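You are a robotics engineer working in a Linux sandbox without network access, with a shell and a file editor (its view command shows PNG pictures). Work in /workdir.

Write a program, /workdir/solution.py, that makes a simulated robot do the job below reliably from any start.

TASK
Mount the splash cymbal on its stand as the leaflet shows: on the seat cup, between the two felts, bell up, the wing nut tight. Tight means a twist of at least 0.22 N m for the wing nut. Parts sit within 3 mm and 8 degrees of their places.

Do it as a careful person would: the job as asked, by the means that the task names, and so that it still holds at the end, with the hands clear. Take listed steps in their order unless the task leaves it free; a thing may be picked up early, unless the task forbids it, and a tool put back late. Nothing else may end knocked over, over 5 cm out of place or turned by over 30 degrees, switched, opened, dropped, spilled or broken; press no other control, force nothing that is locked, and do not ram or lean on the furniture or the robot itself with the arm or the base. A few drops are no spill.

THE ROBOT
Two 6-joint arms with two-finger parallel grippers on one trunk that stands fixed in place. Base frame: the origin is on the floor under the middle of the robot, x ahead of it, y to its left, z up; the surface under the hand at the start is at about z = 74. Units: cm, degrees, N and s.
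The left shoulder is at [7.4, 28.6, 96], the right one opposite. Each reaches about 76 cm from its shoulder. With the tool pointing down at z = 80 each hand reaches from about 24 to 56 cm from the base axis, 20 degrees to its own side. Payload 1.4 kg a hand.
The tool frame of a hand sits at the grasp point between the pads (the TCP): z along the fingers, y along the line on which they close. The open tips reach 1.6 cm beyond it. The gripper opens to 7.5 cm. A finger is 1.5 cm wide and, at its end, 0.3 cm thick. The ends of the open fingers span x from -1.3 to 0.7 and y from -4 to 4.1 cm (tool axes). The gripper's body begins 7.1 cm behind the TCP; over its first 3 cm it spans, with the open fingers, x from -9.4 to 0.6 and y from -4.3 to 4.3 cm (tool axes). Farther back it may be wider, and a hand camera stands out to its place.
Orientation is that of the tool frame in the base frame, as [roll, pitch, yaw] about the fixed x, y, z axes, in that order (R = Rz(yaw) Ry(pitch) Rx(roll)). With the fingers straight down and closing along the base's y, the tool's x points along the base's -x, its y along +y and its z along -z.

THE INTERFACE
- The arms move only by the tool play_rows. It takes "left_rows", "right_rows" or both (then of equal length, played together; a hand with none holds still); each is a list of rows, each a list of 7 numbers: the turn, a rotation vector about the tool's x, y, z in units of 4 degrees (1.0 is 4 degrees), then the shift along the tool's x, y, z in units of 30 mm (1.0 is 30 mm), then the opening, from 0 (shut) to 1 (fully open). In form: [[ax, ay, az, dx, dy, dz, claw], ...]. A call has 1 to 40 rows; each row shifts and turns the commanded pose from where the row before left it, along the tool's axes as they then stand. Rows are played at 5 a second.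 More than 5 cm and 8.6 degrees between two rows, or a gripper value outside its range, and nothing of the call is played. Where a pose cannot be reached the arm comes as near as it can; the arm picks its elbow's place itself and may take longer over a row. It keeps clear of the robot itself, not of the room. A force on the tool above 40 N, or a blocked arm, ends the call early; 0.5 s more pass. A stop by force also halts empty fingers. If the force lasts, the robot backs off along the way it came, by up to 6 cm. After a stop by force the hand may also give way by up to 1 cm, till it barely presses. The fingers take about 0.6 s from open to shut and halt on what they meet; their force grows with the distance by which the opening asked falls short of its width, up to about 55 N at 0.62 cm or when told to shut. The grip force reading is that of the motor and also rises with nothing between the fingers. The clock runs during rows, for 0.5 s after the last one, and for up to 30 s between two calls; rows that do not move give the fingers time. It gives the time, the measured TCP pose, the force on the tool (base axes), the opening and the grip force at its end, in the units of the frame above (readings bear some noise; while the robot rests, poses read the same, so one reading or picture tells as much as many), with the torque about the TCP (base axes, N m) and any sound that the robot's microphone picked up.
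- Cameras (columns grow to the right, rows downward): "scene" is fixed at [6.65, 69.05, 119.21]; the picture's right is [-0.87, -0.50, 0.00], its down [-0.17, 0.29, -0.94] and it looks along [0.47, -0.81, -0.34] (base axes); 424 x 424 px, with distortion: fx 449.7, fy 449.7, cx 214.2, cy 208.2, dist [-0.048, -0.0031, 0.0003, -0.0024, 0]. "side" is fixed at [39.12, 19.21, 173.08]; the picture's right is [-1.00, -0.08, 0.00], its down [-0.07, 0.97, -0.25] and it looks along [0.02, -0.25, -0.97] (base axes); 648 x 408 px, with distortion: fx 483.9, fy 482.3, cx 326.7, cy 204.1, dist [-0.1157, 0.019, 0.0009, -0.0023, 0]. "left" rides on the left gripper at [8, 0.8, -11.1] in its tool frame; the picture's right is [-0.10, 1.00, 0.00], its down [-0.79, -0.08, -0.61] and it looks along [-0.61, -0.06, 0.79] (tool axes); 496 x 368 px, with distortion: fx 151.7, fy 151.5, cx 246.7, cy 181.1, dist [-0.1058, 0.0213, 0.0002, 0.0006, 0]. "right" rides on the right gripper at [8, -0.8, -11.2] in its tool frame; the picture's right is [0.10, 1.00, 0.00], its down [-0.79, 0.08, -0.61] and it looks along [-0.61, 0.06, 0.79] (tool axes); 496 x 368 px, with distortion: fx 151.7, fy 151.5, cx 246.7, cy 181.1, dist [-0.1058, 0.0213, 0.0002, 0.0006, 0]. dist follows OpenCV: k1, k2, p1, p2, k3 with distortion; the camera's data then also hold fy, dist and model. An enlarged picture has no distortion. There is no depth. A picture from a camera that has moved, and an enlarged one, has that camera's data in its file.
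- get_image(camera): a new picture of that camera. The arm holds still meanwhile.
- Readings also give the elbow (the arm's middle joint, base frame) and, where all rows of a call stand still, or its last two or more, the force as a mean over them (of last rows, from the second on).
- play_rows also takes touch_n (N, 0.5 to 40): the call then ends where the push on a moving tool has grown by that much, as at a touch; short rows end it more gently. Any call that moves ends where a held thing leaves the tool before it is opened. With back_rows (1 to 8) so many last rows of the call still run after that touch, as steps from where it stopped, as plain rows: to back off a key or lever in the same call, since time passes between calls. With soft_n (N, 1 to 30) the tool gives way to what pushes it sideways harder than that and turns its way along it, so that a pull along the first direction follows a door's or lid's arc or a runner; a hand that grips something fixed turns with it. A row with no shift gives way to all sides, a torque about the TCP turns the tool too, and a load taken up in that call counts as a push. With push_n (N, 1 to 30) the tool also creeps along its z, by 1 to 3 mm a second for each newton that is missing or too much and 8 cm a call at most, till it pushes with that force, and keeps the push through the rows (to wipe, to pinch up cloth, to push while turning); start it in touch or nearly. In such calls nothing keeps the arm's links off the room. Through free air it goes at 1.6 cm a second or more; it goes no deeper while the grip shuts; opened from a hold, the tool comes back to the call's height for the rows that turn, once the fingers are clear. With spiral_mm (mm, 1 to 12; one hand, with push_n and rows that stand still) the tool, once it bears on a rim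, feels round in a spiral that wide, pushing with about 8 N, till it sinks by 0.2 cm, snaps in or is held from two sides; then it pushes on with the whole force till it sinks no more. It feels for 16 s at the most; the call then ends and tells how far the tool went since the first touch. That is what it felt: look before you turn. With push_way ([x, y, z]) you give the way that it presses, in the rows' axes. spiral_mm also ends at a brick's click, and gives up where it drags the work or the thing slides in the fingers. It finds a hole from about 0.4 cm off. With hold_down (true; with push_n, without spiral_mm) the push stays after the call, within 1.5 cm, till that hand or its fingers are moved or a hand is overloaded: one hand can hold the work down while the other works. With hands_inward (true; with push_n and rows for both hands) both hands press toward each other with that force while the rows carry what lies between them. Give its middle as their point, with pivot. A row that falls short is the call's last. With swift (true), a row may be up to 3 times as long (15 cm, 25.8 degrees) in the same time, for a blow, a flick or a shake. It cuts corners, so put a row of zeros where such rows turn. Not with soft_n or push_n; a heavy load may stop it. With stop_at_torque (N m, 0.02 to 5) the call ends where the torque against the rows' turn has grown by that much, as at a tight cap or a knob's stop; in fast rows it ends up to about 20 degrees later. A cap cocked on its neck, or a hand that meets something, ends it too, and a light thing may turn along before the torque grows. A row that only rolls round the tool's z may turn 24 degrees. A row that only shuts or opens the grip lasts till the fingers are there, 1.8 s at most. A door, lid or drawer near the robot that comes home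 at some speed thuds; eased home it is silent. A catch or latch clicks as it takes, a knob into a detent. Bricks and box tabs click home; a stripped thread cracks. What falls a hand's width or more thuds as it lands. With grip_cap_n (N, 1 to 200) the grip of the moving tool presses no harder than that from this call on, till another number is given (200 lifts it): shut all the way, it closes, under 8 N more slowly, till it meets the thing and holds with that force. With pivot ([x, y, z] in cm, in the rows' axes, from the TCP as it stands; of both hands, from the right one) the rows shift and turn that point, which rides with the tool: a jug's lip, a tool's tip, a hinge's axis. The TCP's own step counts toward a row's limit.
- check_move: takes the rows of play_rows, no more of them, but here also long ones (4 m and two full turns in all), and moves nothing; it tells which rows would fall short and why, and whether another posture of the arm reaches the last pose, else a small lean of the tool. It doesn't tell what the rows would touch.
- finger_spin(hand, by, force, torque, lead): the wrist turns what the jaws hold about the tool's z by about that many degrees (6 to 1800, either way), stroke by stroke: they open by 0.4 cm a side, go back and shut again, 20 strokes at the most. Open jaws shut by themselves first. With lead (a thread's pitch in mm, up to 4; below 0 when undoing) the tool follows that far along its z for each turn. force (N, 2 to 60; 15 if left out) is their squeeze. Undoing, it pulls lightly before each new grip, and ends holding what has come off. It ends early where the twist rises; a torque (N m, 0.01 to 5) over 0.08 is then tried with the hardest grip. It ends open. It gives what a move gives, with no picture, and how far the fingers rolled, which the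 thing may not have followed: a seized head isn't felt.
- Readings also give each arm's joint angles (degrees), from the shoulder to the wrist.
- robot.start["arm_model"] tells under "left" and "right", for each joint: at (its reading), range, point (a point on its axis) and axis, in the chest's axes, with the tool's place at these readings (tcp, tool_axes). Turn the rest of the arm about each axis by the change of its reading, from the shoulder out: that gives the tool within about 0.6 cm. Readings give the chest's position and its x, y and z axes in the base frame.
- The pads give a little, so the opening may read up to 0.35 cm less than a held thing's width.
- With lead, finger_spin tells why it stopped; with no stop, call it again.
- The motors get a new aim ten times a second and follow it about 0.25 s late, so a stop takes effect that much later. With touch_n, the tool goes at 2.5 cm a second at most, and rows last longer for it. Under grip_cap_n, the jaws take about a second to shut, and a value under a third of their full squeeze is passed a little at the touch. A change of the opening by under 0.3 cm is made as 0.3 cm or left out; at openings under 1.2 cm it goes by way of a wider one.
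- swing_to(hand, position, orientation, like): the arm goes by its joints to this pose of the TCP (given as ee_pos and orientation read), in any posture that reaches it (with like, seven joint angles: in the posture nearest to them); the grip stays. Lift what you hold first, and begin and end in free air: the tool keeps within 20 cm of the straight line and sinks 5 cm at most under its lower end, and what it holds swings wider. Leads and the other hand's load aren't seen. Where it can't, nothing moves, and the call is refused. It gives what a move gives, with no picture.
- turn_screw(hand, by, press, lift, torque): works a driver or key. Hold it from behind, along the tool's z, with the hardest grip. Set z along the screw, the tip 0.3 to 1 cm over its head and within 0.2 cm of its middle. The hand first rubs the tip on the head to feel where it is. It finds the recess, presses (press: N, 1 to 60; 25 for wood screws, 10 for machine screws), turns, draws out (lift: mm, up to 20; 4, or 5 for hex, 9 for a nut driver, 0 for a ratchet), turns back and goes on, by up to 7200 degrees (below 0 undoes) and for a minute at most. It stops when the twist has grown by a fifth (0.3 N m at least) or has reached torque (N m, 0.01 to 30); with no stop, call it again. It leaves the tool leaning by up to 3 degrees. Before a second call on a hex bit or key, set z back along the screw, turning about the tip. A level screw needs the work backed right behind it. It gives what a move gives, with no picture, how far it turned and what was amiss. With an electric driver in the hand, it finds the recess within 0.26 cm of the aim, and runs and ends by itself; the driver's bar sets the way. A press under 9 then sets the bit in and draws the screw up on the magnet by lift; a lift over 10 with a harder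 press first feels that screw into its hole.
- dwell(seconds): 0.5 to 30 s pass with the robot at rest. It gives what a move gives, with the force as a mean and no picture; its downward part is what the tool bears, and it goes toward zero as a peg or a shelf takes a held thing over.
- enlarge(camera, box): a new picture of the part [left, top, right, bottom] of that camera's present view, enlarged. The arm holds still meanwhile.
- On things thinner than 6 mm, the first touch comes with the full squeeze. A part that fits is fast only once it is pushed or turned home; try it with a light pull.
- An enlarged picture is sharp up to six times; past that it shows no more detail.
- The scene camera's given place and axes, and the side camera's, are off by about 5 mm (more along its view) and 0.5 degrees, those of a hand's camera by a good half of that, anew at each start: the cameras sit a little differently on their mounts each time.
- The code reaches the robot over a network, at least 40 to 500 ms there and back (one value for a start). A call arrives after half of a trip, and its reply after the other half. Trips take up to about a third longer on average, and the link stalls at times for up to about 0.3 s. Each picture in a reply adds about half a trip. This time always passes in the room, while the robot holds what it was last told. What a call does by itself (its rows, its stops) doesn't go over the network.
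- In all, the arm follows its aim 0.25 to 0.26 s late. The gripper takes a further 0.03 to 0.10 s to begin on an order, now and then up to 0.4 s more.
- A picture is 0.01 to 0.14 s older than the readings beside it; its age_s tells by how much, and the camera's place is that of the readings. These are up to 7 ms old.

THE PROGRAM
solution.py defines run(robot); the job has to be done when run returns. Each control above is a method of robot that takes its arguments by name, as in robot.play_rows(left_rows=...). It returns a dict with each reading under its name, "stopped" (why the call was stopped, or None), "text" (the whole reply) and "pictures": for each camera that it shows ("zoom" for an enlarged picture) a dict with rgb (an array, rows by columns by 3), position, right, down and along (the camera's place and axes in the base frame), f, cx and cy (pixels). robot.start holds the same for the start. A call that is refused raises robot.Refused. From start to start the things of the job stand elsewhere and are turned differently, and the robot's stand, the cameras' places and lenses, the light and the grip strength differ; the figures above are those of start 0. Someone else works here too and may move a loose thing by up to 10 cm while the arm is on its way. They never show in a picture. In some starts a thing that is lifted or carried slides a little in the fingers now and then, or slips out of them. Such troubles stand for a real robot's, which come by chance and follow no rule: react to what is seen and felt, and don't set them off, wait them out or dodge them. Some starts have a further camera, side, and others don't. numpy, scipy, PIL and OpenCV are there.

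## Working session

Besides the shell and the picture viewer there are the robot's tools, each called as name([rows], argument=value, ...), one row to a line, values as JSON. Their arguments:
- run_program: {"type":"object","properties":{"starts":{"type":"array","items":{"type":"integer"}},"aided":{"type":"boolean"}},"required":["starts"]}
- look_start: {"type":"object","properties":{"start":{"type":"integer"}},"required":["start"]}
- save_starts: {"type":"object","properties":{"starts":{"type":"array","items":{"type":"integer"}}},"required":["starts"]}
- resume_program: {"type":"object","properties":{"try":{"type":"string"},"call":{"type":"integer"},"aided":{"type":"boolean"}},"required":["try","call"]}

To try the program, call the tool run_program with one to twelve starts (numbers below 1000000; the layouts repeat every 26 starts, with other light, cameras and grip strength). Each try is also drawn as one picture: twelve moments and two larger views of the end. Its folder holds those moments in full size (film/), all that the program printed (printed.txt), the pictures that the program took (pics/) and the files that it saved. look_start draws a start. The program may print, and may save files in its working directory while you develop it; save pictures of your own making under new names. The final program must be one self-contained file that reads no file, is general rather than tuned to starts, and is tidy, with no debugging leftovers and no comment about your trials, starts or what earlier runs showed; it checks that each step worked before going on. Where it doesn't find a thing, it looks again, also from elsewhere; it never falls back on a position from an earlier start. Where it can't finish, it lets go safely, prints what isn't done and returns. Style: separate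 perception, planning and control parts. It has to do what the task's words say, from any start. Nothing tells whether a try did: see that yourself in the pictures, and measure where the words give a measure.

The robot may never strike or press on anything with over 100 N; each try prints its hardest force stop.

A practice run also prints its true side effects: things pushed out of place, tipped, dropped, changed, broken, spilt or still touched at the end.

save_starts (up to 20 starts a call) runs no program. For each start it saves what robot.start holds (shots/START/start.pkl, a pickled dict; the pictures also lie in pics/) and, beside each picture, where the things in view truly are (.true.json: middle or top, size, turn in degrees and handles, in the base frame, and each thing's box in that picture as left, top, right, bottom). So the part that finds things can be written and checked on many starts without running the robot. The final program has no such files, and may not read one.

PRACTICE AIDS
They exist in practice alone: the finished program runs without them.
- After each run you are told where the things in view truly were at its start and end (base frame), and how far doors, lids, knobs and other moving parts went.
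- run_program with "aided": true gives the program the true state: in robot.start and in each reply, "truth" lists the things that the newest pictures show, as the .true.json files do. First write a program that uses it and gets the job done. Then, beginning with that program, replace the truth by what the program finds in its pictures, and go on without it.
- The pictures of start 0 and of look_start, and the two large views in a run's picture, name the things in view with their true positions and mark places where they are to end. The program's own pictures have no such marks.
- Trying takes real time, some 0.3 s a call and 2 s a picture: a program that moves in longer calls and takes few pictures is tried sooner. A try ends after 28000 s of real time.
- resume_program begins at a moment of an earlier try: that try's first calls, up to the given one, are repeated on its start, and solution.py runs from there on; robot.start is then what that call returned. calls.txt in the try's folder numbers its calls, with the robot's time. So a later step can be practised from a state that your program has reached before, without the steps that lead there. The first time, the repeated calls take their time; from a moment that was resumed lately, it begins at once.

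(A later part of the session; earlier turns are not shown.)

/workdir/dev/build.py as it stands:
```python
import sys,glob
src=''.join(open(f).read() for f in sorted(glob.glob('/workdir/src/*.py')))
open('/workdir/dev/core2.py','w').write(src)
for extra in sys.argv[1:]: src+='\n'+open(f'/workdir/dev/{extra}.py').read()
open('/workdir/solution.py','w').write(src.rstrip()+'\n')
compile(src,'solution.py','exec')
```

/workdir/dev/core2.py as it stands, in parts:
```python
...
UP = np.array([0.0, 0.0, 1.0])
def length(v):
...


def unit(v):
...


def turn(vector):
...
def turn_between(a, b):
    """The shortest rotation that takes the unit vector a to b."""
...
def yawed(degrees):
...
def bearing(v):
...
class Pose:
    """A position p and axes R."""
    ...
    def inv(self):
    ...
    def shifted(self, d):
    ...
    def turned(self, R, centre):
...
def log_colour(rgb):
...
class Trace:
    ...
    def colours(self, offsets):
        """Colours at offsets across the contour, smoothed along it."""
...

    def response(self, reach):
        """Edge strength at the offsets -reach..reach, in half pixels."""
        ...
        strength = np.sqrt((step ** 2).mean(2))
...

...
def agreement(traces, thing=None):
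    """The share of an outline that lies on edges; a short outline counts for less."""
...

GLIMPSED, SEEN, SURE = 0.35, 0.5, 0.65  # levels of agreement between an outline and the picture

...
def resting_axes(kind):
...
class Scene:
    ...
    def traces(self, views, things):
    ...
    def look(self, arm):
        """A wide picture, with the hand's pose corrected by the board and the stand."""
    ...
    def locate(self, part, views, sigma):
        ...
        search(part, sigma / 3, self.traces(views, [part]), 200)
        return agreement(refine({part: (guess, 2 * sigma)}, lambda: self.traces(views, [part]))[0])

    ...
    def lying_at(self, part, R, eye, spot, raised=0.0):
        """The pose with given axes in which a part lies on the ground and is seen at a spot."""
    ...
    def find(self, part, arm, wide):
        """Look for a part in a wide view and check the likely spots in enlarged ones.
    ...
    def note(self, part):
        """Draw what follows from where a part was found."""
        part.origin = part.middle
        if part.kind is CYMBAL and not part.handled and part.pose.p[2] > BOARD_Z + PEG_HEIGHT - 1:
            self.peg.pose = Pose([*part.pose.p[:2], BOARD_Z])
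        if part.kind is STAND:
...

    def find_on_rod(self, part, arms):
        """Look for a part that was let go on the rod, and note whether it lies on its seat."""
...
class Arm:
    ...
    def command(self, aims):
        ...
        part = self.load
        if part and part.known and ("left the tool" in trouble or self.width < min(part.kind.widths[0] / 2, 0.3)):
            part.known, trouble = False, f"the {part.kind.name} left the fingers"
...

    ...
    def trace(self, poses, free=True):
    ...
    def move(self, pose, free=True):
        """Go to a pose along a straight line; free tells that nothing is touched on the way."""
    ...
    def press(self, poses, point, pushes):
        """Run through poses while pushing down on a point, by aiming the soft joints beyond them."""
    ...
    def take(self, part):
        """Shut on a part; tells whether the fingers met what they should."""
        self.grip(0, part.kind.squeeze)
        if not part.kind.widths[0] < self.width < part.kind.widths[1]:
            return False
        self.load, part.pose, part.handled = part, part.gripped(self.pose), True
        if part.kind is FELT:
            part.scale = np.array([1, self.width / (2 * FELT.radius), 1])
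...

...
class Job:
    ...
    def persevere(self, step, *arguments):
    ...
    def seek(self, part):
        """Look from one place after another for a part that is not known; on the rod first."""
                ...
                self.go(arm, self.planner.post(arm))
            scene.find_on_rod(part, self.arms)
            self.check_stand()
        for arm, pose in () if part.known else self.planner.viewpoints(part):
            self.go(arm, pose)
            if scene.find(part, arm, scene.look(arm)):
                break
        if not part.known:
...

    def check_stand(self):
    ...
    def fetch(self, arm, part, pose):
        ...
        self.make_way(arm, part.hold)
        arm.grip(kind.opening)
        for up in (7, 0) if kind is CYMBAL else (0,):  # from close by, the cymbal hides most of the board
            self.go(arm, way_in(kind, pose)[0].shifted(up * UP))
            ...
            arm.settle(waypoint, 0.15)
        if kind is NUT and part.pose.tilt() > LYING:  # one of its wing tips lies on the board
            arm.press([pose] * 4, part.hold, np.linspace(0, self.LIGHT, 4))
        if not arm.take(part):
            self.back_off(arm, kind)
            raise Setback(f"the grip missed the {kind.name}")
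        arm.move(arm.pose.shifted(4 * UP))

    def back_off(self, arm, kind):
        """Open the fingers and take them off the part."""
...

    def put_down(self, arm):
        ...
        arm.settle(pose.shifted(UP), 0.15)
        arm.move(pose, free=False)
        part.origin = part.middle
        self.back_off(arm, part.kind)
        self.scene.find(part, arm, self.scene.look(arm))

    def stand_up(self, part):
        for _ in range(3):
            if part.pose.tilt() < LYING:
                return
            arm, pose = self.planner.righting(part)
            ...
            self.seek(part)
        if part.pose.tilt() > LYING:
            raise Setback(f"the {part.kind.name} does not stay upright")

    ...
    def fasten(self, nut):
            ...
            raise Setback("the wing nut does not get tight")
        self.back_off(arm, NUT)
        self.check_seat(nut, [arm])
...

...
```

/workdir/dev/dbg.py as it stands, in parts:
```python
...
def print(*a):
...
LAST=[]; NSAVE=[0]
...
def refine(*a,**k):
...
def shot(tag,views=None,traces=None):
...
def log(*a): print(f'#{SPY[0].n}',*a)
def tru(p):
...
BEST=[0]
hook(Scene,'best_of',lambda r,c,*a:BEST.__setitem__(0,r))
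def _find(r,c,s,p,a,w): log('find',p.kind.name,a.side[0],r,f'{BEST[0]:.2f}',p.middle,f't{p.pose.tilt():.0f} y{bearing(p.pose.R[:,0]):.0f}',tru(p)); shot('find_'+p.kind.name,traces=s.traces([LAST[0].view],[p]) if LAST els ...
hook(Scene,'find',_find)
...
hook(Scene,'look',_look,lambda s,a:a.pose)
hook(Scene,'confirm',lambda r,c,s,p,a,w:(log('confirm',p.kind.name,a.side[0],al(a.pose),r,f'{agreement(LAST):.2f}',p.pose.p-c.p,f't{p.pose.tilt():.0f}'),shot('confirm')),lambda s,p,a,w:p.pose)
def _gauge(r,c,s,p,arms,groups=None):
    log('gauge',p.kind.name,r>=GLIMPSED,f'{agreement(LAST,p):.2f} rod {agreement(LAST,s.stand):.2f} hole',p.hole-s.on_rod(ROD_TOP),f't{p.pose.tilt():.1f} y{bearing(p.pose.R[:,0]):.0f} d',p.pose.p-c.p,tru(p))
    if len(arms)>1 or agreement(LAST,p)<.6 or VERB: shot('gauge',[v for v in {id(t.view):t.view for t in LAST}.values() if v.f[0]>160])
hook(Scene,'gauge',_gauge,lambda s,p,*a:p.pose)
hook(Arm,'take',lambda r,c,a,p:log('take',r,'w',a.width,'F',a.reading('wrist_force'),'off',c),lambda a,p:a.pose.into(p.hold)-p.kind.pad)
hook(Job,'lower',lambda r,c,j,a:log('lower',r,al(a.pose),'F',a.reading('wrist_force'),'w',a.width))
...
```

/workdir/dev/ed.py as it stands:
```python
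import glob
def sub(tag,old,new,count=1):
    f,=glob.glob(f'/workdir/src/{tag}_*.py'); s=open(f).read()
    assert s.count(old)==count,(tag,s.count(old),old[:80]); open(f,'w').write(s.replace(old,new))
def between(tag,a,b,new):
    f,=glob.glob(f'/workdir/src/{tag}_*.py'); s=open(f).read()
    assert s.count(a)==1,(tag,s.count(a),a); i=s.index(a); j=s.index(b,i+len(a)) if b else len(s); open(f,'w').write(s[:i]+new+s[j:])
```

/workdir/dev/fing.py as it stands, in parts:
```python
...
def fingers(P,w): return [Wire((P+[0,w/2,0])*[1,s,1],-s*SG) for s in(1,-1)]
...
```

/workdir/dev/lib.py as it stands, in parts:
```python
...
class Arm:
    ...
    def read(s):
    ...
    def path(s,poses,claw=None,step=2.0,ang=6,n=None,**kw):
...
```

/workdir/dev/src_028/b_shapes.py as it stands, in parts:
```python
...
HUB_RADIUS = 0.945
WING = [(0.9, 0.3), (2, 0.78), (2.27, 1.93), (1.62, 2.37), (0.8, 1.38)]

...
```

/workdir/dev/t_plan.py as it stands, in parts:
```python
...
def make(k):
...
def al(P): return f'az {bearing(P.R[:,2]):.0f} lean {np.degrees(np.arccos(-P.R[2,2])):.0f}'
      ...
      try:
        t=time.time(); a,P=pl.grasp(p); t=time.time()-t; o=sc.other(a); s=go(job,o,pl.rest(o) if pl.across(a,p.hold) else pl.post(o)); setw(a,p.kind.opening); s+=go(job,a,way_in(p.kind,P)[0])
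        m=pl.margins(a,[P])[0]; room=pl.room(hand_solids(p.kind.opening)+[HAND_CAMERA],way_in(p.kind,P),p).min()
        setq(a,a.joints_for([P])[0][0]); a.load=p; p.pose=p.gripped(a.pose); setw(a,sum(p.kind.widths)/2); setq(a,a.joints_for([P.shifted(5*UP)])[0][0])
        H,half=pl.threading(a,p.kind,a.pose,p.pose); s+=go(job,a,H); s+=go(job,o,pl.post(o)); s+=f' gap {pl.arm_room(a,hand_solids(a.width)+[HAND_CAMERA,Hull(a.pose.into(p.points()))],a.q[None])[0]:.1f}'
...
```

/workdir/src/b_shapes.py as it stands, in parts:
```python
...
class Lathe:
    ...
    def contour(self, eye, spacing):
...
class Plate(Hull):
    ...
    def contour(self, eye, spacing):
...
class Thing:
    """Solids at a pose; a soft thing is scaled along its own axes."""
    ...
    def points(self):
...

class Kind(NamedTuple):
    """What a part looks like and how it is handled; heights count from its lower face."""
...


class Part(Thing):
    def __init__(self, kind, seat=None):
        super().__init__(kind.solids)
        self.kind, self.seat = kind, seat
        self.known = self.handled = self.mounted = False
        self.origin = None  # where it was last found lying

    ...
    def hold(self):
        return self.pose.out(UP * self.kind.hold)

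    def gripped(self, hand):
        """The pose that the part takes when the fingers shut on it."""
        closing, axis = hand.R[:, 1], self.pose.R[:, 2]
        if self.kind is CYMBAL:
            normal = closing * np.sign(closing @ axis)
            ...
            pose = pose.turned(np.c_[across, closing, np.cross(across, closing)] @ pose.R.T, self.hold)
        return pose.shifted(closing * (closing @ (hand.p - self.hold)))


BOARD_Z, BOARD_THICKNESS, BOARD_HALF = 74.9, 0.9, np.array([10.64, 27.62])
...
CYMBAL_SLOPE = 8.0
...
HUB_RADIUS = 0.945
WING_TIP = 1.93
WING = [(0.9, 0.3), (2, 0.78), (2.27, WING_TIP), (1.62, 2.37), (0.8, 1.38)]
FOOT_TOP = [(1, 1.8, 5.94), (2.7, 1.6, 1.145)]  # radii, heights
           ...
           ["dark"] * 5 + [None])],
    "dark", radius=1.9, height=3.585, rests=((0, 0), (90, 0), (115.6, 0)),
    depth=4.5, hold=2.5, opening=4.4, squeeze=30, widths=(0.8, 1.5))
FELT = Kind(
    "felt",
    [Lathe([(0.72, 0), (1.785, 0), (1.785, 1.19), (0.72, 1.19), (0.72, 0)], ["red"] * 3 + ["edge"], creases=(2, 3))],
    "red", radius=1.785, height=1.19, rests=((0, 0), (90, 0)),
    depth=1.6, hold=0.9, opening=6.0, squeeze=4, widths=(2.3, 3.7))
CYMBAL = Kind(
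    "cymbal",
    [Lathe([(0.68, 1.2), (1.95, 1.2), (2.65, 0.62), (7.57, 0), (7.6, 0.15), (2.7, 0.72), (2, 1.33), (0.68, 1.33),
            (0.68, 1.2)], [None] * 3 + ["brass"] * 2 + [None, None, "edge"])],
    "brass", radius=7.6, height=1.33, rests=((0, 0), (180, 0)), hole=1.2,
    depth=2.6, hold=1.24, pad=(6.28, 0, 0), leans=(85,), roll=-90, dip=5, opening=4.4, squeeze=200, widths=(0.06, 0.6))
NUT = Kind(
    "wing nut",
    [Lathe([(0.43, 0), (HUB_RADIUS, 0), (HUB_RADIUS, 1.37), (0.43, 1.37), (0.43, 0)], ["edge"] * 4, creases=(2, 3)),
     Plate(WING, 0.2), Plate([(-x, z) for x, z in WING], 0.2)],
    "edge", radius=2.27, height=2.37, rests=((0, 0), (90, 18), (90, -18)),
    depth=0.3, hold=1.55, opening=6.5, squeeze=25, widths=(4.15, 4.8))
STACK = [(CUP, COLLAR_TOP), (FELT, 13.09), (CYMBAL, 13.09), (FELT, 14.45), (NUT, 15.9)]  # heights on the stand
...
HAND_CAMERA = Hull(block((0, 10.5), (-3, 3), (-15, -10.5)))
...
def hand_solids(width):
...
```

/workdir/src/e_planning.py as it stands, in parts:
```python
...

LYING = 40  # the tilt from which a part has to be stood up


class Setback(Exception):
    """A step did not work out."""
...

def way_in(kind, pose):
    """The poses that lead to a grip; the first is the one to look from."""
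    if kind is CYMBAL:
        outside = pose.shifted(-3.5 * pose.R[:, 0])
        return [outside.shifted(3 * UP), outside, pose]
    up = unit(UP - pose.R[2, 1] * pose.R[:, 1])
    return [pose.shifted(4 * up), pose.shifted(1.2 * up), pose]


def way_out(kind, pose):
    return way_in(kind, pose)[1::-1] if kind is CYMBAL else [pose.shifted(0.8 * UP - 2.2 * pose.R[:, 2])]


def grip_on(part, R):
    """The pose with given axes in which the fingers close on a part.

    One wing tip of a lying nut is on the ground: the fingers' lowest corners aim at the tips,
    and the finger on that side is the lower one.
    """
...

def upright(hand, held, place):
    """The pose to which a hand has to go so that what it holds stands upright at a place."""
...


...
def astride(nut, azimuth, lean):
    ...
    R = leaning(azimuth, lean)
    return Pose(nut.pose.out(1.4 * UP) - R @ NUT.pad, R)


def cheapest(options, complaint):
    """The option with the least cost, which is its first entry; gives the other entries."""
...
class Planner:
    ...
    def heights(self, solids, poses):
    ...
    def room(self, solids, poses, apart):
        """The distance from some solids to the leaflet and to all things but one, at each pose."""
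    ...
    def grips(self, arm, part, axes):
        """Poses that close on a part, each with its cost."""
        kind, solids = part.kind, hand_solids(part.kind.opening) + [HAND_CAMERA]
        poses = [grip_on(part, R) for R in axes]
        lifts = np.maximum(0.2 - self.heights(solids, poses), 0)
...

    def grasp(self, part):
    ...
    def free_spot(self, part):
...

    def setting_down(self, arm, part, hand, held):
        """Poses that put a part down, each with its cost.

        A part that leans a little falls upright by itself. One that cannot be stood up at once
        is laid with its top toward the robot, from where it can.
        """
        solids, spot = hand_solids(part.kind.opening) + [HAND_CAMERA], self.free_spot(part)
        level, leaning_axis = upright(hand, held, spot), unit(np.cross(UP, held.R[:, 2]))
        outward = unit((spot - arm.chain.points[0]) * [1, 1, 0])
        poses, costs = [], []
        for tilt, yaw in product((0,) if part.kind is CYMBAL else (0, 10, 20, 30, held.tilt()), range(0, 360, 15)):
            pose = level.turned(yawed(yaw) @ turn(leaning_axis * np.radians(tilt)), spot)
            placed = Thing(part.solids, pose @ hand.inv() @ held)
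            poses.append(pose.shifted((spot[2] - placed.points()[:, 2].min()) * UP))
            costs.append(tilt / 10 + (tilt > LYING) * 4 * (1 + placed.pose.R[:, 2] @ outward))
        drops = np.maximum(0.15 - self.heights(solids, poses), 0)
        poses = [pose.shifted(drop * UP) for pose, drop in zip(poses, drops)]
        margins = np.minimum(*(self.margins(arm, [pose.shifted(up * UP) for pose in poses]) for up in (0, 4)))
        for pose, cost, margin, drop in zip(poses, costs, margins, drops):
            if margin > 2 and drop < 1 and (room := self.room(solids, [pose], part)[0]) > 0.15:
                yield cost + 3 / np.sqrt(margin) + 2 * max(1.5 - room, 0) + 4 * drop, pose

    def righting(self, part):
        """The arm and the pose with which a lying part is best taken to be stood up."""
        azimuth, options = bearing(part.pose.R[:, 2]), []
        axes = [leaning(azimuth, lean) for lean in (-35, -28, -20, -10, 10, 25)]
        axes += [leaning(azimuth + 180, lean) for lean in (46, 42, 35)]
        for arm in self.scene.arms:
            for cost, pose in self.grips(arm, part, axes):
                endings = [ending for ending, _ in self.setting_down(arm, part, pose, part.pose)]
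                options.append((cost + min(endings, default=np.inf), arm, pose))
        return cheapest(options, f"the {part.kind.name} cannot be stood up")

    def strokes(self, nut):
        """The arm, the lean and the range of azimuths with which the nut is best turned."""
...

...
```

```bash
cd /workdir; cp -r src dev/src_029; cat > /tmp/e.py <<'EOF'
import sys; sys.path.insert(0,'dev')
from ed import *
between('b','class Kind(NamedTuple):','class Part(Thing):','''class Grip(NamedTuple):
    """A way of holding a part."""
    hold: float  # height of the point on the part's axis at which it is aimed
    opening: float
    squeeze: float
    widths: tuple  # least and most opening when it holds
    pad: tuple = (0, 0, 1)  # the point aimed at, in the tool frame


class Kind(NamedTuple):
    """What a part looks like and how it is handled; heights count from its lower face."""
    name: str
    solids: list
    look: str
    radius: float
    height: float
    tint: tuple = (0.08, 0.08)  # how much redder than green, and greener than blue it is
    rests: tuple = ((0, 0),)  # tilt and roll of each way in which it can lie
    steady: float = 0.0  # the tilt from which it safely falls upright
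    grip: Grip = None  # for mounting it
    by_faces: Grip = None  # for standing it up
    hole: float = 0.0  # height at which the rod enters
    depth: float = 0.0  # how far below the rod's top the hole is brought before the hand opens
    leans: tuple = (32, 39, 25, 45, 18)  # the first is the best
    roll: float = 0.0  # of the left hand
    dip: float = 0.0  # tilt with which it goes on the rod, to spare the wrist


''')
sub('b','''        self.kind, self.seat = kind, seat
''','''        self.kind, self.seat, self.grip = kind, seat, kind.grip
''')
sub('b','UP * self.kind.hold)','UP * self.grip.hold)')
between('b','        closing, axis = hand.R[:, 1], self.pose.R[:, 2]\n','        return pose.shifted(closing','''        pose, closing, axis = self.pose, hand.R[:, 1], self.pose.R[:, 2]
        flat = turn_between(axis, closing * np.sign(closing @ axis))
        if self.kind is CYMBAL:
            slope = turn(np.cross(unit(hand.p - self.hold), flat @ axis) * np.radians(CYMBAL_SLOPE))
            return pose.turned(slope @ flat, self.hold)
        if self.grip is self.kind.by_faces:
            pose = pose.turned(flat, self.hold)
        elif self.kind is not NUT:
            across = unit(np.cross(closing, axis))
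            pose = pose.turned(np.c_[across, closing, np.cross(across, closing)] @ pose.R.T, self.hold)
''')
sub('b','''rests=((0, 0), (90, 0), (115.6, 0)),
    depth=4.5, hold=2.5, opening=4.4, squeeze=30, widths=(0.8, 1.5))''','''rests=((0, 0), (90, 0), (115.6, 0)), steady=45, depth=4.5,
    grip=Grip(2.5, 4.4, 30, (0.8, 1.5)), by_faces=Grip(0.45, 2.6, 30, (0.5, 1.2), (0, 0, 2.5)))''')
sub('b','''rests=((0, 0), (90, 0)),
    depth=1.6, hold=0.9, opening=6.0, squeeze=4, widths=(2.3, 3.7))''','''tint=(0.8, 0.05), rests=((0, 0), (90, 0)), steady=45, depth=1.6,
    grip=Grip(0.9, 6.0, 4, (2.3, 3.7)), by_faces=Grip(0.6, 2.8, 4, (0.5, 1.4), (0, 0, 2)))''')
sub('b','''rests=((0, 0), (180, 0)), hole=1.2,
    depth=2.6, hold=1.24, pad=(6.28, 0, 0), leans=(85,), roll=-90, dip=5, opening=4.4, squeeze=200, widths=(0.06, 0.6))''','''tint=(0.25, 0.7), rests=((0, 0), (180, 0)), hole=1.2, depth=2.6,
    grip=Grip(1.24, 4.4, 200, (0.06, 0.6), (6.28, 0, 0)), leans=(85,), roll=-90, dip=5)''')
sub('b','''(90, -18)),
    depth=0.3, hold=1.55, opening=6.5, squeeze=25, widths=(4.15, 4.8))''','''(90, -18)), steady=30, depth=0.3,
    grip=Grip(1.55, 6.5, 25, (4.15, 4.8)), by_faces=Grip(0.68, 2.8, 25, (1.0, 2.1), (0, 0, 1.65)))''')
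sub('b','''WING_TIP = 1.93
WING = [(0.9, 0.3), (2, 0.78), (2.27, WING_TIP),''','''WING = [(0.9, 0.3), (2, 0.78), (2.27, 1.93),''')

sub('c','''    def response(self, reach):''','''    def tint(self):
        """How much redder than green, and greener than blue, the thing is just inside its contour."""
        return -np.diff(np.median(log_colour(self.colours(np.array([-3.0])))[:, 0], axis=0))

    def response(self, reach):''')
sub('d','''        return agreement(refine({part: (guess, 2 * sigma)}, lambda: self.traces(views, [part]))[0])''',
'''        traces, _ = refine({part: (guess, 2 * sigma)}, lambda: self.traces(views, [part]))
        return agreement(traces) * any(length(trace.tint() - part.kind.tint) < 0.45 for trace in traces)''')
sub('d','''        part.origin = part.middle
''','''        part.origin = part.middle
        part.grip = part.kind.by_faces if part.pose.tilt() > LYING and part.kind.by_faces else part.kind.grip
''')
sub('d','''GLIMPSED, SEEN''','''LYING = 45  # the tilt from which a part has to be stood up
GLIMPSED, SEEN''')
sub('e','''LYING = 40  # the tilt from which a part has to be stood up


''','')
between('e','def way_in(kind, pose):','def upright(','''def way_in(kind, pose):
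    """The poses that lead to a grip; the first is the one to look from."""
    if kind is CYMBAL:
        outside = pose.shifted(-3.5 * pose.R[:, 0])
        return [outside.shifted(3 * UP), outside, pose]
    return [pose.shifted(4 * upward(pose)), pose.shifted(1.2 * upward(pose)), pose]


def way_out(kind, pose):
    return way_in(kind, pose)[1::-1] if kind is CYMBAL else [pose.shifted(0.8 * upward(pose) - 2.2 * pose.R[:, 2])]


def upward(hand):
    """The steepest way up along the faces of the fingers."""
    return unit(UP - hand.R[2, 1] * hand.R[:, 1])


''')
sub('e','R @ NUT.pad','R @ NUT.grip.pad')
sub('e','''        kind, solids = part.kind, hand_solids(part.kind.opening) + [HAND_CAMERA]
        poses = [grip_on(part, R) for R in axes]''','''        kind, solids = part.kind, hand_solids(part.grip.opening) + [HAND_CAMERA]
        poses = [Pose(part.hold - R @ part.grip.pad, R) for R in axes]''')
between('e','    def setting_down(','    def strokes(','''    def setting_down(self, arm, part, hand, held):
        """Poses that put a part down, each with its cost; one that leans a little falls upright by itself."""
        spot = self.free_spot(part)
        shut, opened = (hand_solids(width) + [HAND_CAMERA] for width in (part.grip.widths[1], part.grip.opening))
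        level = upright(hand, held, spot)
        dipping, poses, costs = unit(np.cross(UP, level.R[:, 2])), [], []
        for tilt, yaw in product(np.arange(-part.kind.steady, part.kind.steady + 1, 7.5), range(0, 360, 15)):
            pose = level.turned(yawed(yaw) @ turn(dipping * np.radians(tilt)), spot)
            lowest = Thing(part.solids, pose @ hand.inv() @ held).points()[:, 2].min()
            poses.append(pose.shifted((spot[2] - lowest) * UP))
            costs.append(abs(tilt) / 10)
        drops = np.maximum(-self.heights(shut, poses), 0)
        poses = [pose.shifted(drop * UP) for pose, drop in zip(poses, drops)]
        margins = np.minimum(*(self.margins(arm, [pose.shifted(up * UP) for pose in poses]) for up in (0, 4)))
        for pose, cost, margin, drop in zip(poses, costs, margins, drops):
            if margin > 2 and drop < 1 and (room := self.room(opened, [pose], part)[0]) > 0.15:
                yield cost + 3 / np.sqrt(margin) + 2 * max(1.5 - room, 0) + 6 * drop, pose

    def righting(self, part):
        """The arm and the pose with which a lying part is best taken by its faces, to be stood up."""
        _, flank, axis = part.pose.R.T
        down = -flank * np.sign(flank[2]) if part.kind is NUT else unit(axis * axis[2] - UP)
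        leans, options = np.radians(range(-20, 21, 10) if part.kind is NUT else range(-50, 51, 10)), []
        for arm, closing in product(self.scene.arms, (axis, -axis)):
            axes = [turn(axis * lean) @ np.c_[np.cross(closing, down), closing, down] for lean in leans]
            for cost, pose in sorted(self.grips(arm, part, axes), key=lambda grip: grip[0])[:1]:
                endings = [ending for ending, _ in self.setting_down(arm, part, pose, part.pose)]
                options.append((cost + min(endings, default=np.inf), arm, pose))
        return cheapest(options, f"the {part.kind.name} cannot be stood up")

''')
sub('f','min(part.kind.widths[0] / 2, 0.3)','min(part.grip.widths[0] / 2, 0.3)')
sub('f','''part.kind.squeeze)
        if not part.kind.widths[0] < self.width < part.kind.widths[1]:''','''part.grip.squeeze)
        if not part.grip.widths[0] < self.width < part.grip.widths[1]:''')
sub('f','if part.kind is FELT:','if part.grip is FELT.grip:')
sub('g','''        arm.grip(kind.opening)
        for up in''','''        arm.grip(part.grip.opening)
        for up in''')
sub('g','''        if kind is NUT and part.pose.tilt() > LYING:  # one of its wing tips lies on the board
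            arm.press([pose] * 4, part.hold, np.linspace(0, self.LIGHT, 4))
''','')
sub('g','''            self.back_off(arm, kind)
''','''            self.back_off(arm, part)
''')
sub('g','''    def back_off(self, arm, kind):''','''    def back_off(self, arm, part):''')
sub('g','''        arm.grip(kind.opening)
        for waypoint in way_out(kind, arm.pose):''','''        arm.grip(part.grip.opening)
        for waypoint in way_out(part.kind, arm.pose):''')
sub('g','self.back_off(arm, part.kind)','self.back_off(arm, part)',3)
sub('g','self.back_off(arm, NUT)','self.back_off(arm, nut)')
sub('g','''        arm.move(pose, free=False)
        part.origin''','''        arm.move(pose.shifted(-0.15 * UP), free=False)
        part.origin''')
sub('g','''            if part.pose.tilt() < LYING:
                return''','''            if part.grip is part.kind.grip:
                return''')
sub('g','''        if part.pose.tilt() > LYING:
            raise Setback(f"the {part.kind.name} does not stay''','''        if part.grip is not part.kind.grip:
            raise Setback(f"the {part.kind.name} does not stay''')
EOF
python3 /tmp/e.py; sed -i 's/-p.kind.pad)/-p.grip.pad)/' dev/dbg.py; sed -i 's/p.kind.opening/p.grip.opening/g; s/p.kind.widths/p.grip.widths/g' dev/t_plan.py; python3 dev/build.py dbg x_short; cat dev/t_right.py
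```

```text
import sys; sys.path.insert(0,'/workdir/dev')
from t_plan import *
for k,i in eval(sys.argv[1]):
    job=make(k); sc=job.scene; pl=job.planner; n=sc.parts[i]; spot=n.pose.p; print('start',k,n.kind.name,spot)
    G=list(resting_poses(n,spot,BOARD_Z))[int(sys.argv[2]) if len(sys.argv)>2 else 1]
    out=[]
    for P in G:
        n.pose=P; t=time.time()
        try:
            a,H=pl.righting(n); D,=cheapest(pl.setting_down(a,n,H,n.pose),''); res=(D@H.inv()@n.pose).tilt()
            sg=lambda P:np.degrees(np.arctan2(-P.R[2,0],-P.R[2,2]))
            out.append(f'{bearing(P.R[:,2]):.0f}:{a.side[0]}{sg(H):.0f}>{sg(D):.0f} r{res:.0f} m{pl.margins(a,[H,D]).min():.0f}')
        except Setback: out.append(f'{bearing(P.R[:,2]):.0f}:FAIL')
    print('   ',' | '.join(out),f'{time.time()-t:.1f}s')
```

```bash
cd /workdir; cat > dev/t_right.py <<'EOF'
import sys; sys.path.insert(0,'/workdir/dev')
from t_plan import *
for k,i,g in eval(sys.argv[1]):
    job=make(k); sc=job.scene; pl=job.planner; n=sc.parts[i]; spot=n.pose.p+UP; print('start',k,n.kind.name,spot)
    out=[]
    for R in resting_axes(n.kind)[g]:
        n.pose=P=sc.lying_at(n,R,spot+30*UP,spot); sc.note(n); t=time.time()
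        try:
            a,H=pl.righting(n); D,=cheapest(pl.setting_down(a,n,H,n.pose),''); E=D@H.inv()@n.pose; res=E.tilt()
            low=Thing(n.solids,E).points()[:,2].min()-BOARD_Z
            s=f'{bearing(P.R[:,2]):.0f}:{a.side[0]} {al(H)}>{al(D)} r{res:.0f} d{low:.1f} m{pl.margins(a,[H,D])}'.replace('lean ','l').replace('az ','a')
            n.pose=Pose([*E.p[:2],BOARD_Z],yawed(bearing(E.R[:,0]))); sc.note(n)
            try: a,H=pl.grasp(n); s+=f' then {a.side[0]} {al(H)}'
            except Setback: s+=' NOGRASP'
            out.append(s)
        except Setback: out.append(f'{bearing(P.R[:,2]):.0f}:FAIL')
    print('   ','\n    '.join(out),f'{time.time()-t:.1f}s')
EOF
python3 dev/t_right.py "[(0,4,1),(5,4,2),(11,4,1)]"
```

```text
start 0 wing nut [ 40.  -24.   75.9]
    -90:r a-0 l28>a-17 l60 r30 d0.1 m[37.6 23.8] then r az -26 lean 32
    -70:r a20 l28>a-27 l60 r30 d0.1 m[37.7 31.7] then r az -36 lean 32
    -50:r a40 l28>a-22 l60 r30 d0.1 m[36.9 27.5] then r az -31 lean 32
    -30:r a60 l38>a-22 l60 r30 d0.2 m[37.2 27.5] then r az -39 lean 32
    -10:r a80 l38>a58 l60 r30 d0.2 m[32.5 30.9] then r az 41 lean 32
    10:r a100 l8>a-27 l60 r30 d0.1 m[30.7 31.7] then r az -18 lean 32
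    30:r a-60 l2>a58 l60 r30 d0.2 m[29.4 30.9] then r az 75 lean 32
    50:r a-40 l2>a48 l60 r30 d0.2 m[28.4 32.6] then r az 65 lean 32
    70:r a-20 l2>a53 l60 r30 d0.2 m[27.6 33.2] then r az 70 lean 32
    90:r a0 l2>a58 l60 r30 d0.2 m[27.1 30.9] then r az 75 lean 32
    110:r a20 l2>a48 l60 r30 d0.2 m[27.  32.6] then r az 65 lean 32
    130:r a40 l2>a53 l60 r30 d0.2 m[27.2 33.2] then r az 70 lean 32
    150:r a60 l2>a58 l60 r30 d0.2 m[27.9 30.9] then r az 75 lean 32
    170:r a80 l2>a48 l60 r30 d0.2 m[28.8 32.6] then r az 65 lean 32
    -170:r a-80 l8>a-27 l60 r30 d0.1 m[30.1 31.7] then r az -18 lean 32
    -150:r a-60 l8>a53 l60 r30 d0.1 m[19.4 33.2] then r az 62 lean 32
    -130:r a-40 l38>a-17 l60 r30 d0.2 m[36.7 23.8] then r az -34 lean 32
    -110:r a-20 l28>a-22 l60 r30 d0.1 m[36.6 27.5] then r az -31 lean 32 0.6s
start 5 wing nut [ 35.  -14.   75.9]
    -90:r a-0 l2>a-13 l60 r30 d0.2 m[28.6 33.1] then r az -30 lean 32
    -70:r a20 l2>a-23 l60 r30 d0.2 m[28.4 29.3] then r az -40 lean 32
    -50:r a40 l2>a-18 l60 r30 d0.2 m[28.5 30.8] then r az -35 lean 32
    -30:r a60 l2>a-13 l60 r30 d0.2 m[29.  33.1] then r az -30 lean 32
    -10:r a80 l2>a-23 l60 r30 d0.2 m[29.8 29.3] then r az -40 lean 32
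    10:r a100 l2>a-18 l60 r30 d0.2 m[30.8 30.8] then r az -35 lean 32
    30:r a-60 l8>a82 l60 r30 d0.1 m[32. 29.] then r az 73 lean 32
    50:r a-40 l38>a72 l60 r30 d0.2 m[34.7 32.5] then r az 89 lean 32
    70:r a-20 l38>a77 l60 r30 d0.2 m[36.5 30.4] then r az 94 lean 32
    90:r a0 l28>a77 l60 r30 d0.1 m[37.6 30.4] then r az 86 lean 32
    110:r a20 l28>a82 l60 r30 d0.1 m[35.2 29. ] then r az 91 lean 32
    130:r a40 l28>a72 l60 r30 d0.1 m[35.7 32.5] then r az 81 lean 32
    150:r a60 l28>a77 l60 r30 d0.1 m[37.7 30.4] then r az 86 lean 32
    170:r a80 l38>a72 l60 r30 d0.2 m[37.6 32.5] then r az 89 lean 32
    -170:r a100 l38>a-13 l60 r30 d0.2 m[32.6 33.1] then r az 4 lean 32
    -150:r a-60 l2>a-13 l60 r30 d0.2 m[31.2 33.1] then r az -30 lean 32
    -130:r a-40 l2>a-23 l60 r30 d0.2 m[30.1 29.3] then r az -40 lean 32
    -110:r a-20 l2>a-18 l60 r30 d0.2 m[29.3 30.8] then r az -35 lean 32 0.7s
start 11 wing nut [ 45.  -29.   75.9]
    -90:r a-0 l38>a-22 l60 r30 d0.2 m[37.8 28.3] then r az -39 lean 32
    -70:r a20 l38>a-17 l60 r30 d0.2 m[37.3 21.9] then r az -34 lean 32
    -50:r a40 l38>a-12 l60 r30 d0.2 m[35.3 16.2] then r az -29 lean 32
    -30:r a60 l38>a-22 l60 r30 d0.2 m[31.8 28.3] then r az -39 lean 32
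    -10:r a80 l18>a38 l60 r30 d0.1 m[27.2 37.2] then r az 38 lean 32
    10:r a-80 l2>a38 l60 r30 d0.2 m[25.6 37.2] then r az 55 lean 32
    30:r a-60 l2>a43 l60 r30 d0.2 m[24.3 35.6] then r az 60 lean 32
    50:r a-40 l2>a33 l60 r30 d0.2 m[23.2 36.3] then r az 50 lean 32
    70:r a-20 l2>a38 l60 r30 d0.2 m[22.4 37.2] then r az 55 lean 32
    90:r a0 l2>a43 l60 r30 d0.2 m[22.  35.6] then r az 60 lean 32
    110:r a20 l2>a33 l60 r30 d0.2 m[22.1 36.3] then r az 50 lean 32
    130:r a40 l2>a38 l60 r30 d0.2 m[22.6 37.2] then r az 55 lean 32
    150:r a60 l2>a43 l60 r30 d0.2 m[23.5 35.6] then r az 60 lean 32
    170:r a80 l2>a33 l60 r30 d0.2 m[24.7 36.3] then r az 50 lean 32
    -170:r a-80 l8>a33 l60 r30 d0.1 m[26.1 36.3] then r az 42 lean 32
    -150:r a-60 l38>a-22 l60 r30 d0.2 m[30.6 28.3] then r az -39 lean 32
    -130:r a-40 l38>a-17 l60 r30 d0.2 m[34.4 21.9] then r az -34 lean 32
    -110:r a-20 l38>a-12 l60 r30 d0.2 m[36.8 16.2] then r az -29 lean 32 0.6s
```

```bash
cd /workdir; cat > /tmp/e.py <<'EOF'
import sys; sys.path.insert(0,'dev')
from ed import *
sub('e','''            for cost, pose in sorted(self.grips(arm, part, axes), key=lambda grip: grip[0])[:1]:
''','''            grips = [(cost + length(pose.R[:, 2] - down), pose) for cost, pose in self.grips(arm, part, axes)]
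            for cost, pose in sorted(grips, key=lambda grip: grip[0])[:1]:
''')
sub('g','''            scene.find_on_rod(part, self.arms)
            self.check_stand()
''','''            scene.find_on_rod(part, self.arms)
            self.check_stand()
            for arm in self.arms:
                if not part.known:
                    scene.find(part, arm, scene.look(arm))
''')
EOF
python3 /tmp/e.py; python3 - <<'EOF'
s=open('/workdir/dev/dbg.py').read()
s=s.replace("""f't{p.pose.tilt():.0f}'),shot('confirm'))""","""f't{p.pose.tilt():.0f}',[t.tint() for t in LAST]),shot('confirm'))""")
s=s.replace("""y{bearing(p.pose.R[:,0]):.0f} d',p.pose.p-c.p,tru(p))""","""y{bearing(p.pose.R[:,0]):.0f} d',p.pose.p-c.p,tru(p),'tint',*[t.tint() for t in LAST if t.thing is p])""")
s=s.replace("""def _find(r,c,s,p,a,w): log('find',p.kind.name,a.side[0],r,f'{BEST[0]:.2f}',""","""def _find(r,c,s,p,a,w): log('find',p.kind.name,a.side[0],r,f'{BEST[0]:.2f}',*[t.tint() for t in LAST if t.thing is p],""")
open('/workdir/dev/dbg.py','w').write(s)
EOF
python3 dev/build.py dbg x_short; python3 dev/t_right.py "[(0,0,1),(5,0,2),(11,1,1)]"
```

```text
start 0 seat cup [ 40.5 -15.5  75.9]
    -90:r a-90 l0>a-15 l67 r23 d0.0 m[22.6 31.3] then r az 20 lean 32
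    -70:r a-70 l0>a-25 l67 r23 d0.0 m[22.4 24.6] then r az 20 lean 32
    -50:r a40 l10>a-25 l67 r23 d0.0 m[27.6 24.6] then r az 20 lean 32
    -30:r a60 l10>a-20 l67 r23 d0.0 m[27.7 27.6] then r az 20 lean 32
    -10:r a80 l10>a-15 l67 r23 d0.0 m[27.8 31.3] then r az 20 lean 32
    10:r a10 l0>a-20 l67 r23 d0.0 m[26.5 26.9] then r az 20 lean 32
    30:r a30 l0>a-15 l67 r23 d0.0 m[27.6 30.4] then r az 20 lean 32
    50:r a-40 l10>a-20 l67 r23 d0.0 m[11.7 26.9] then r az 20 lean 32
    70:r a70 l0>a-5 l60 r30 d0.0 m[24.1  6.4] then r az 20 lean 32
    90:r a90 l0>a30 l60 r30 d0.0 m[23.1  4.4] then r az 20 lean 32
    110:r a110 l0>a110 l52 r38 d0.0 m[22.5 18.1] then r az 20 lean 32
    130:r a130 l0>a-5 l60 r30 d0.0 m[22.5  5.4] then r az 20 lean 32
    150:r a60 l10>a110 l52 r38 d0.0 m[27.1 18.1] then r az 20 lean 32
    170:r a80 l20>a-15 l67 r23 d0.0 m[10.3 29.4] then r az 20 lean 32
    -170:r a-170 l0>a-20 l67 r23 d0.0 m[22. 26.] then r az 20 lean 32
    -150:r a-150 l0>a-15 l67 r23 d0.0 m[25.9 29.4] then r az 20 lean 32
    -130:r a-130 l0>a-25 l67 r23 d0.0 m[24.4 24.6] then r az 20 lean 32
    -110:r a-110 l0>a-20 l67 r23 d0.0 m[23.3 27.6] then r az 20 lean 32 1.4s
start 5 seat cup [35.5 -5.5 75.9]
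    -90:r a90 l26>a-0 l67 r23 d0.0 m[28.8 30.3] then r az 40 lean 32
    -68:r a112 l26>a-8 l67 r23 d-0.0 m[23.9 25.3] then r az 40 lean 32
    -45:r a135 l26>a0 l67 r23 d0.0 m[18.9 30.3] then r az 40 lean 32
    -23:r a135 l27>a2 l67 r23 d0.0 m[19.6 32.3] then r az 40 lean 32
    -0:r a140 l32>a5 l67 r23 d0.0 m[18.9 28.4] then r az 40 lean 32
    22:r a140 l46>a3 l67 r23 d0.0 m[14.5 31.7] then r az 40 lean 32
    45:l a-113 l27>a-10 l67 r23 d-0.0 m[17.5 31.7] then r az 40 lean 32
    68:r a-72 l32>a2 l67 r23 d0.0 m[18.1 31.7] then r az 40 lean 32
    90:l a-20 l55>a-20 l67 r23 d0.0 m[36.2 30.9] then r az 40 lean 32
    112:l a-14 l39>a-8 l67 r23 d0.0 m[31.6 30.5] then r az 40 lean 32
    135:l a-5 l32>a-20 l67 r23 d0.0 m[18.2 30.9] then r az 40 lean 32
    158:r a-0 l27>a13 l60 r30 d-0.0 m[30.9  6.4] then r az 40 lean 32
    180:r a-0 l26>a15 l60 r30 d0.0 m[30.9  7.5] then r az 40 lean 32
    -158:r a23 l26>a7 l67 r23 d0.0 m[15.8 27.5] then r az 40 lean 32
    -135:r a45 l26>a-0 l67 r23 d-0.0 m[36.1 30.3] then r az 40 lean 32
    -112:r a68 l26>a-8 l67 r23 d0.0 m[33.  25.3] then r az 40 lean 32 1.8s
start 11 felt [ 55.  -20.5  75.9]
    -90:r a-0 l20>a20 l45 r45 d0.0 m[18.3 23.7] then r az 10 lean 32
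    -70:r a20 l20>a40 l60 r30 d0.0 m[18.4  7.8] then r az 10 lean 32
    -50:r a40 l20>a15 l45 r45 d0.0 m[17.6 28.5] then r az 10 lean 32
    -30:r a60 l20>a20 l45 r45 d0.0 m[15.9 23.7] then r az 10 lean 32
    -10:r a-10 l0>a20 l52 r38 d0.0 m[11.9 33.8] then r az 10 lean 32
    10:r a10 l0>a70 l52 r38 d0.0 m[10.3 17.2] then r az 10 lean 32
    30:r a30 l0>a15 l52 r38 d0.0 m[ 6.6 34.5] then r az 10 lean 32
    50:r a-40 l20>a15 l52 r38 d0.0 m[15.7 34.5] then r az 10 lean 32
    70:r a-20 l20>a20 l52 r38 d0.0 m[17.4 33.8] then r az 10 lean 32
    90:r a0 l20>a70 l52 r38 d0.0 m[18.3 17.2] then r az 10 lean 32
    110:r a20 l20>a15 l52 r38 d0.0 m[18.4 34.5] then r az 10 lean 32
    130:r a40 l20>a20 l52 r38 d0.0 m[17.6 33.8] then r az 10 lean 32
    150:r a60 l20>a70 l52 r38 d0.0 m[16.  17.2] then r az 10 lean 32
    170:r a80 l10>a70 l52 r38 d0.0 m[10.6 17.2] then r az 10 lean 32
    -170:r a100 l20>a20 l52 r38 d0.0 m[10.2 33.8] then r az 10 lean 32
    -150:r a120 l10>a20 l52 r38 d0.0 m[ 9.9 33.8] then r az 10 lean 32
    -130:r a-40 l20>a40 l60 r30 d0.0 m[15.8  7.8] then r az 10 lean 32
    -110:r a-20 l20>a15 l45 r45 d-0.0 m[17.4 28.5] then r az 10 lean 32 1.1s
```

```bash
cd /workdir; cat > dev/x_nutup.py <<'EOF'

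def _nutup(self):
    nut=self.scene.parts[-1]
    self.seek(self.scene.stand); self.seek(nut); self.stand_up(nut)
    print('> up',nut.middle,f't{nut.pose.tilt():.0f}',tru(nut))
def _do(self):
    self.persevere(self.survey); self.persevere(self._nutup)
Job._nutup=_nutup; Job.do=_do; Job.leave=lambda s:None; Job.undone=lambda s:[]; SAVE=False
EOF
python3 dev/build.py dbg x_nutup
```

```text
(no output)
```

run_program(starts=[8,10,12,34,36,38], aided=true)

```text
start 8: the program ran to its end; ended at 58 s after 39 calls; force stops 0; side effects: none; picture: runs/030_start8/film.png
truly, at the start (base frame, cm): seat cup middle [41.3, -10.6, 76.7], turned 149.0 degrees; cymbal felt middle [50.0, -10.5, 75.5], turned -90.0 degrees; splash cymbal middle [45.0, 20.0, 80.4], turned -90.0 degrees; cymbal felt middle [49.0, -19.0, 75.5], turned -90.0 degrees; wing nut middle [40.9, -21.1, 75.8], turned -122.0 degrees; cymbal stand middle [45.0, 2.0, 83.3], turned -90.0 degrees; grey parts board middle [45.0, 2.0, 77.8], turned -90.0 degrees
truly, at the end (base frame, cm): seat cup middle [41.3, -10.6, 76.7], turned 149.0 degrees; cymbal felt middle [50.0, -10.5, 75.5], turned -90.0 degrees; splash cymbal middle [45.0, 20.0, 80.4], turned -90.0 degrees; cymbal felt middle [49.0, -19.0, 75.5], turned -90.0 degrees; wing nut middle [40.8, -21.3, 76.1], turned 140.0 degrees; cymbal stand middle [45.0, 2.0, 83.3], turned -90.0 degrees; grey parts board middle [45.0, 2.0, 77.8], turned -90.0 degrees; leaflet middle [79.4, -2.7, 87.3], turned -100.0 degrees
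> up [ 41.26 -21.22  76.11] t1 | truth [40.8, -21.3, 76.1] y140.0 t0
The cymbal is mounted.

start 10: the program ran to its end; ended at 106 s after 53 calls; force stops 0; side effects: none; picture: runs/030_start10/film.png
truly, at the start (base frame, cm): seat cup middle [40.5, -15.5, 76.7], turned -90.0 degrees; cymbal felt middle [50.0, -15.5, 75.5], turned -90.0 degrees; splash cymbal middle [45.0, 15.0, 80.4], turned -90.0 degrees; cymbal felt middle [49.0, -24.0, 75.5], turned -90.0 degrees; wing nut middle [40.5, -23.4, 75.8], turned 112.0 degrees; cymbal stand middle [45.0, -3.0, 83.3], turned -90.0 degrees; grey parts board middle [45.0, -3.0, 77.8], turned -90.0 degrees
truly, at the end (base frame, cm): seat cup middle [40.5, -15.5, 76.7], turned -90.0 degrees; cymbal felt middle [50.0, -15.5, 75.5], turned -90.0 degrees; splash cymbal middle [45.0, 15.0, 80.4], turned -90.0 degrees; cymbal felt middle [49.0, -24.0, 75.5], turned -90.0 degrees; wing nut middle [39.9, -24.5, 76.1], turned 157.0 degrees; cymbal stand middle [45.0, -3.0, 83.3], turned -90.0 degrees; grey parts board middle [45.0, -3.0, 77.8], turned -90.0 degrees; leaflet middle [78.8, 6.5, 87.3], turned -89.0 degrees
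> up [ 40.14 -24.65  76.08] t0 | truth [39.9, -24.5, 76.1] y157.0 t0
The cymbal is mounted.

start 12: the program ran to its end; ended at 60 s after 43 calls; force stops 0; side effects: none; picture: runs/030_start12/film.png
truly, at the start (base frame, cm): seat cup middle [40.5, -5.5, 76.7], turned -90.0 degrees; cymbal felt middle [50.3, -7.1, 75.5], turned -150.0 degrees; splash cymbal middle [45.0, 25.0, 80.4], turned -90.0 degrees; cymbal felt middle [49.0, -14.0, 75.5], turned -90.0 degrees; wing nut middle [42.8, -15.2, 75.8], turned -29.0 degrees; cymbal stand middle [45.0, 7.0, 83.3], turned -90.0 degrees; grey parts board middle [45.0, 7.0, 77.8], turned -90.0 degrees
truly, at the end (base frame, cm): seat cup middle [40.5, -5.5, 76.7], turned -90.0 degrees; cymbal felt middle [50.3, -7.1, 75.5], turned -150.0 degrees; splash cymbal middle [45.0, 25.0, 80.4], turned -90.0 degrees; cymbal felt middle [49.0, -14.0, 75.5], turned -90.0 degrees; wing nut middle [40.8, -15.0, 76.1], turned 58.0 degrees; cymbal stand middle [45.0, 7.0, 83.3], turned -90.0 degrees; grey parts board middle [45.0, 7.0, 77.8], turned -90.0 degrees; leaflet middle [78.2, 10.8, 87.3], turned -86.0 degrees
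> up [ 41.29 -14.88  76.03] t1 | truth [40.8, -15.0, 76.1] y58.0 t0
The cymbal is mounted.

start 34: the program ran to its end; ended at 75 s after 45 calls; force stops 0; side effects: none; picture: runs/030_start34/film.png
truly, at the start (base frame, cm): seat cup middle [41.3, -10.6, 76.7], turned 149.0 degrees; cymbal felt middle [50.0, -10.5, 75.5], turned -90.0 degrees; splash cymbal middle [45.0, 20.0, 80.4], turned -90.0 degrees; cymbal felt middle [49.0, -19.0, 75.5], turned -90.0 degrees; wing nut middle [40.9, -21.1, 75.8], turned -122.0 degrees; cymbal stand middle [45.0, 2.0, 83.3], turned -90.0 degrees; grey parts board middle [45.0, 2.0, 77.8], turned -90.0 degrees
truly, at the end (base frame, cm): seat cup middle [41.3, -10.6, 76.7], turned 149.0 degrees; cymbal felt middle [50.0, -10.5, 75.5], turned -90.0 degrees; splash cymbal middle [45.0, 20.0, 80.4], turned -90.0 degrees; cymbal felt middle [49.0, -19.0, 75.5], turned -90.0 degrees; wing nut middle [40.9, -21.5, 76.1], turned 161.0 degrees; cymbal stand middle [45.0, 2.0, 83.3], turned -90.0 degrees; grey parts board middle [45.0, 2.0, 77.8], turned -90.0 degrees; leaflet middle [79.4, -2.7, 87.3], turned -100.0 degrees
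> up [ 41.4  -21.48  76.14] t1 | truth [40.9, -21.5, 76.1] y161.0 t0
The cymbal is mounted.

start 36: the program ran to its end; ended at 87 s after 40 calls; force stops 0; side effects: none; picture: runs/030_start36/film.png
truly, at the start (base frame, cm): seat cup middle [40.5, -15.5, 76.7], turned -90.0 degrees; cymbal felt middle [50.0, -15.5, 75.5], turned -90.0 degrees; splash cymbal middle [45.0, 15.0, 80.4], turned -90.0 degrees; cymbal felt middle [49.0, -24.0, 75.5], turned -90.0 degrees; wing nut middle [40.5, -23.4, 75.8], turned 112.0 degrees; cymbal stand middle [45.0, -3.0, 83.3], turned -90.0 degrees; grey parts board middle [45.0, -3.0, 77.8], turned -90.0 degrees
truly, at the end (base frame, cm): seat cup middle [40.5, -15.5, 76.7], turned -90.0 degrees; cymbal felt middle [50.0, -15.5, 75.5], turned -90.0 degrees; splash cymbal middle [45.0, 15.0, 80.4], turned -90.0 degrees; cymbal felt middle [49.0, -24.0, 75.5], turned -90.0 degrees; wing nut middle [41.1, -24.3, 76.1], turned 160.0 degrees; cymbal stand middle [45.0, -3.0, 83.3], turned -90.0 degrees; grey parts board middle [45.0, -3.0, 77.8], turned -90.0 degrees; leaflet middle [78.8, 6.5, 87.3], turned -89.0 degrees
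> up [ 41.33 -24.47  76.11] t1 | truth [41.1, -24.3, 76.1] y160.0 t0
The cymbal is mounted.

start 38: the program ran to its end; ended at 144 s after 63 calls; force stops 0; side effects: none; picture: runs/030_start38/film.png
truly, at the start (base frame, cm): seat cup middle [40.5, -5.5, 76.7], turned -90.0 degrees; cymbal felt middle [50.3, -7.1, 75.5], turned -150.0 degrees; splash cymbal middle [45.0, 25.0, 80.4], turned -90.0 degrees; cymbal felt middle [49.0, -14.0, 75.5], turned -90.0 degrees; wing nut middle [42.8, -15.2, 75.8], turned -29.0 degrees; cymbal stand middle [45.0, 7.0, 83.3], turned -90.0 degrees; grey parts board middle [45.0, 7.0, 77.8], turned -90.0 degrees
truly, at the end (base frame, cm): seat cup middle [40.5, -5.5, 76.7], turned -90.0 degrees; cymbal felt middle [50.3, -7.1, 75.5], turned -150.0 degrees; splash cymbal middle [45.0, 25.0, 80.4], turned -90.0 degrees; cymbal felt middle [49.0, -14.0, 75.5], turned -90.0 degrees; wing nut middle [37.5, -12.8, 76.1], turned 73.0 degrees; cymbal stand middle [45.0, 7.0, 83.3], turned -90.0 degrees; grey parts board middle [45.0, 7.0, 77.8], turned -90.0 degrees; leaflet middle [78.2, 10.8, 87.3], turned -86.0 degrees
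Setback: the wing nut is not where it was.
> up [ 37.7  -13.03  76.1 ] t1 | truth [37.5, -12.8, 76.1] y73.0 t0
The cymbal is mounted.
```

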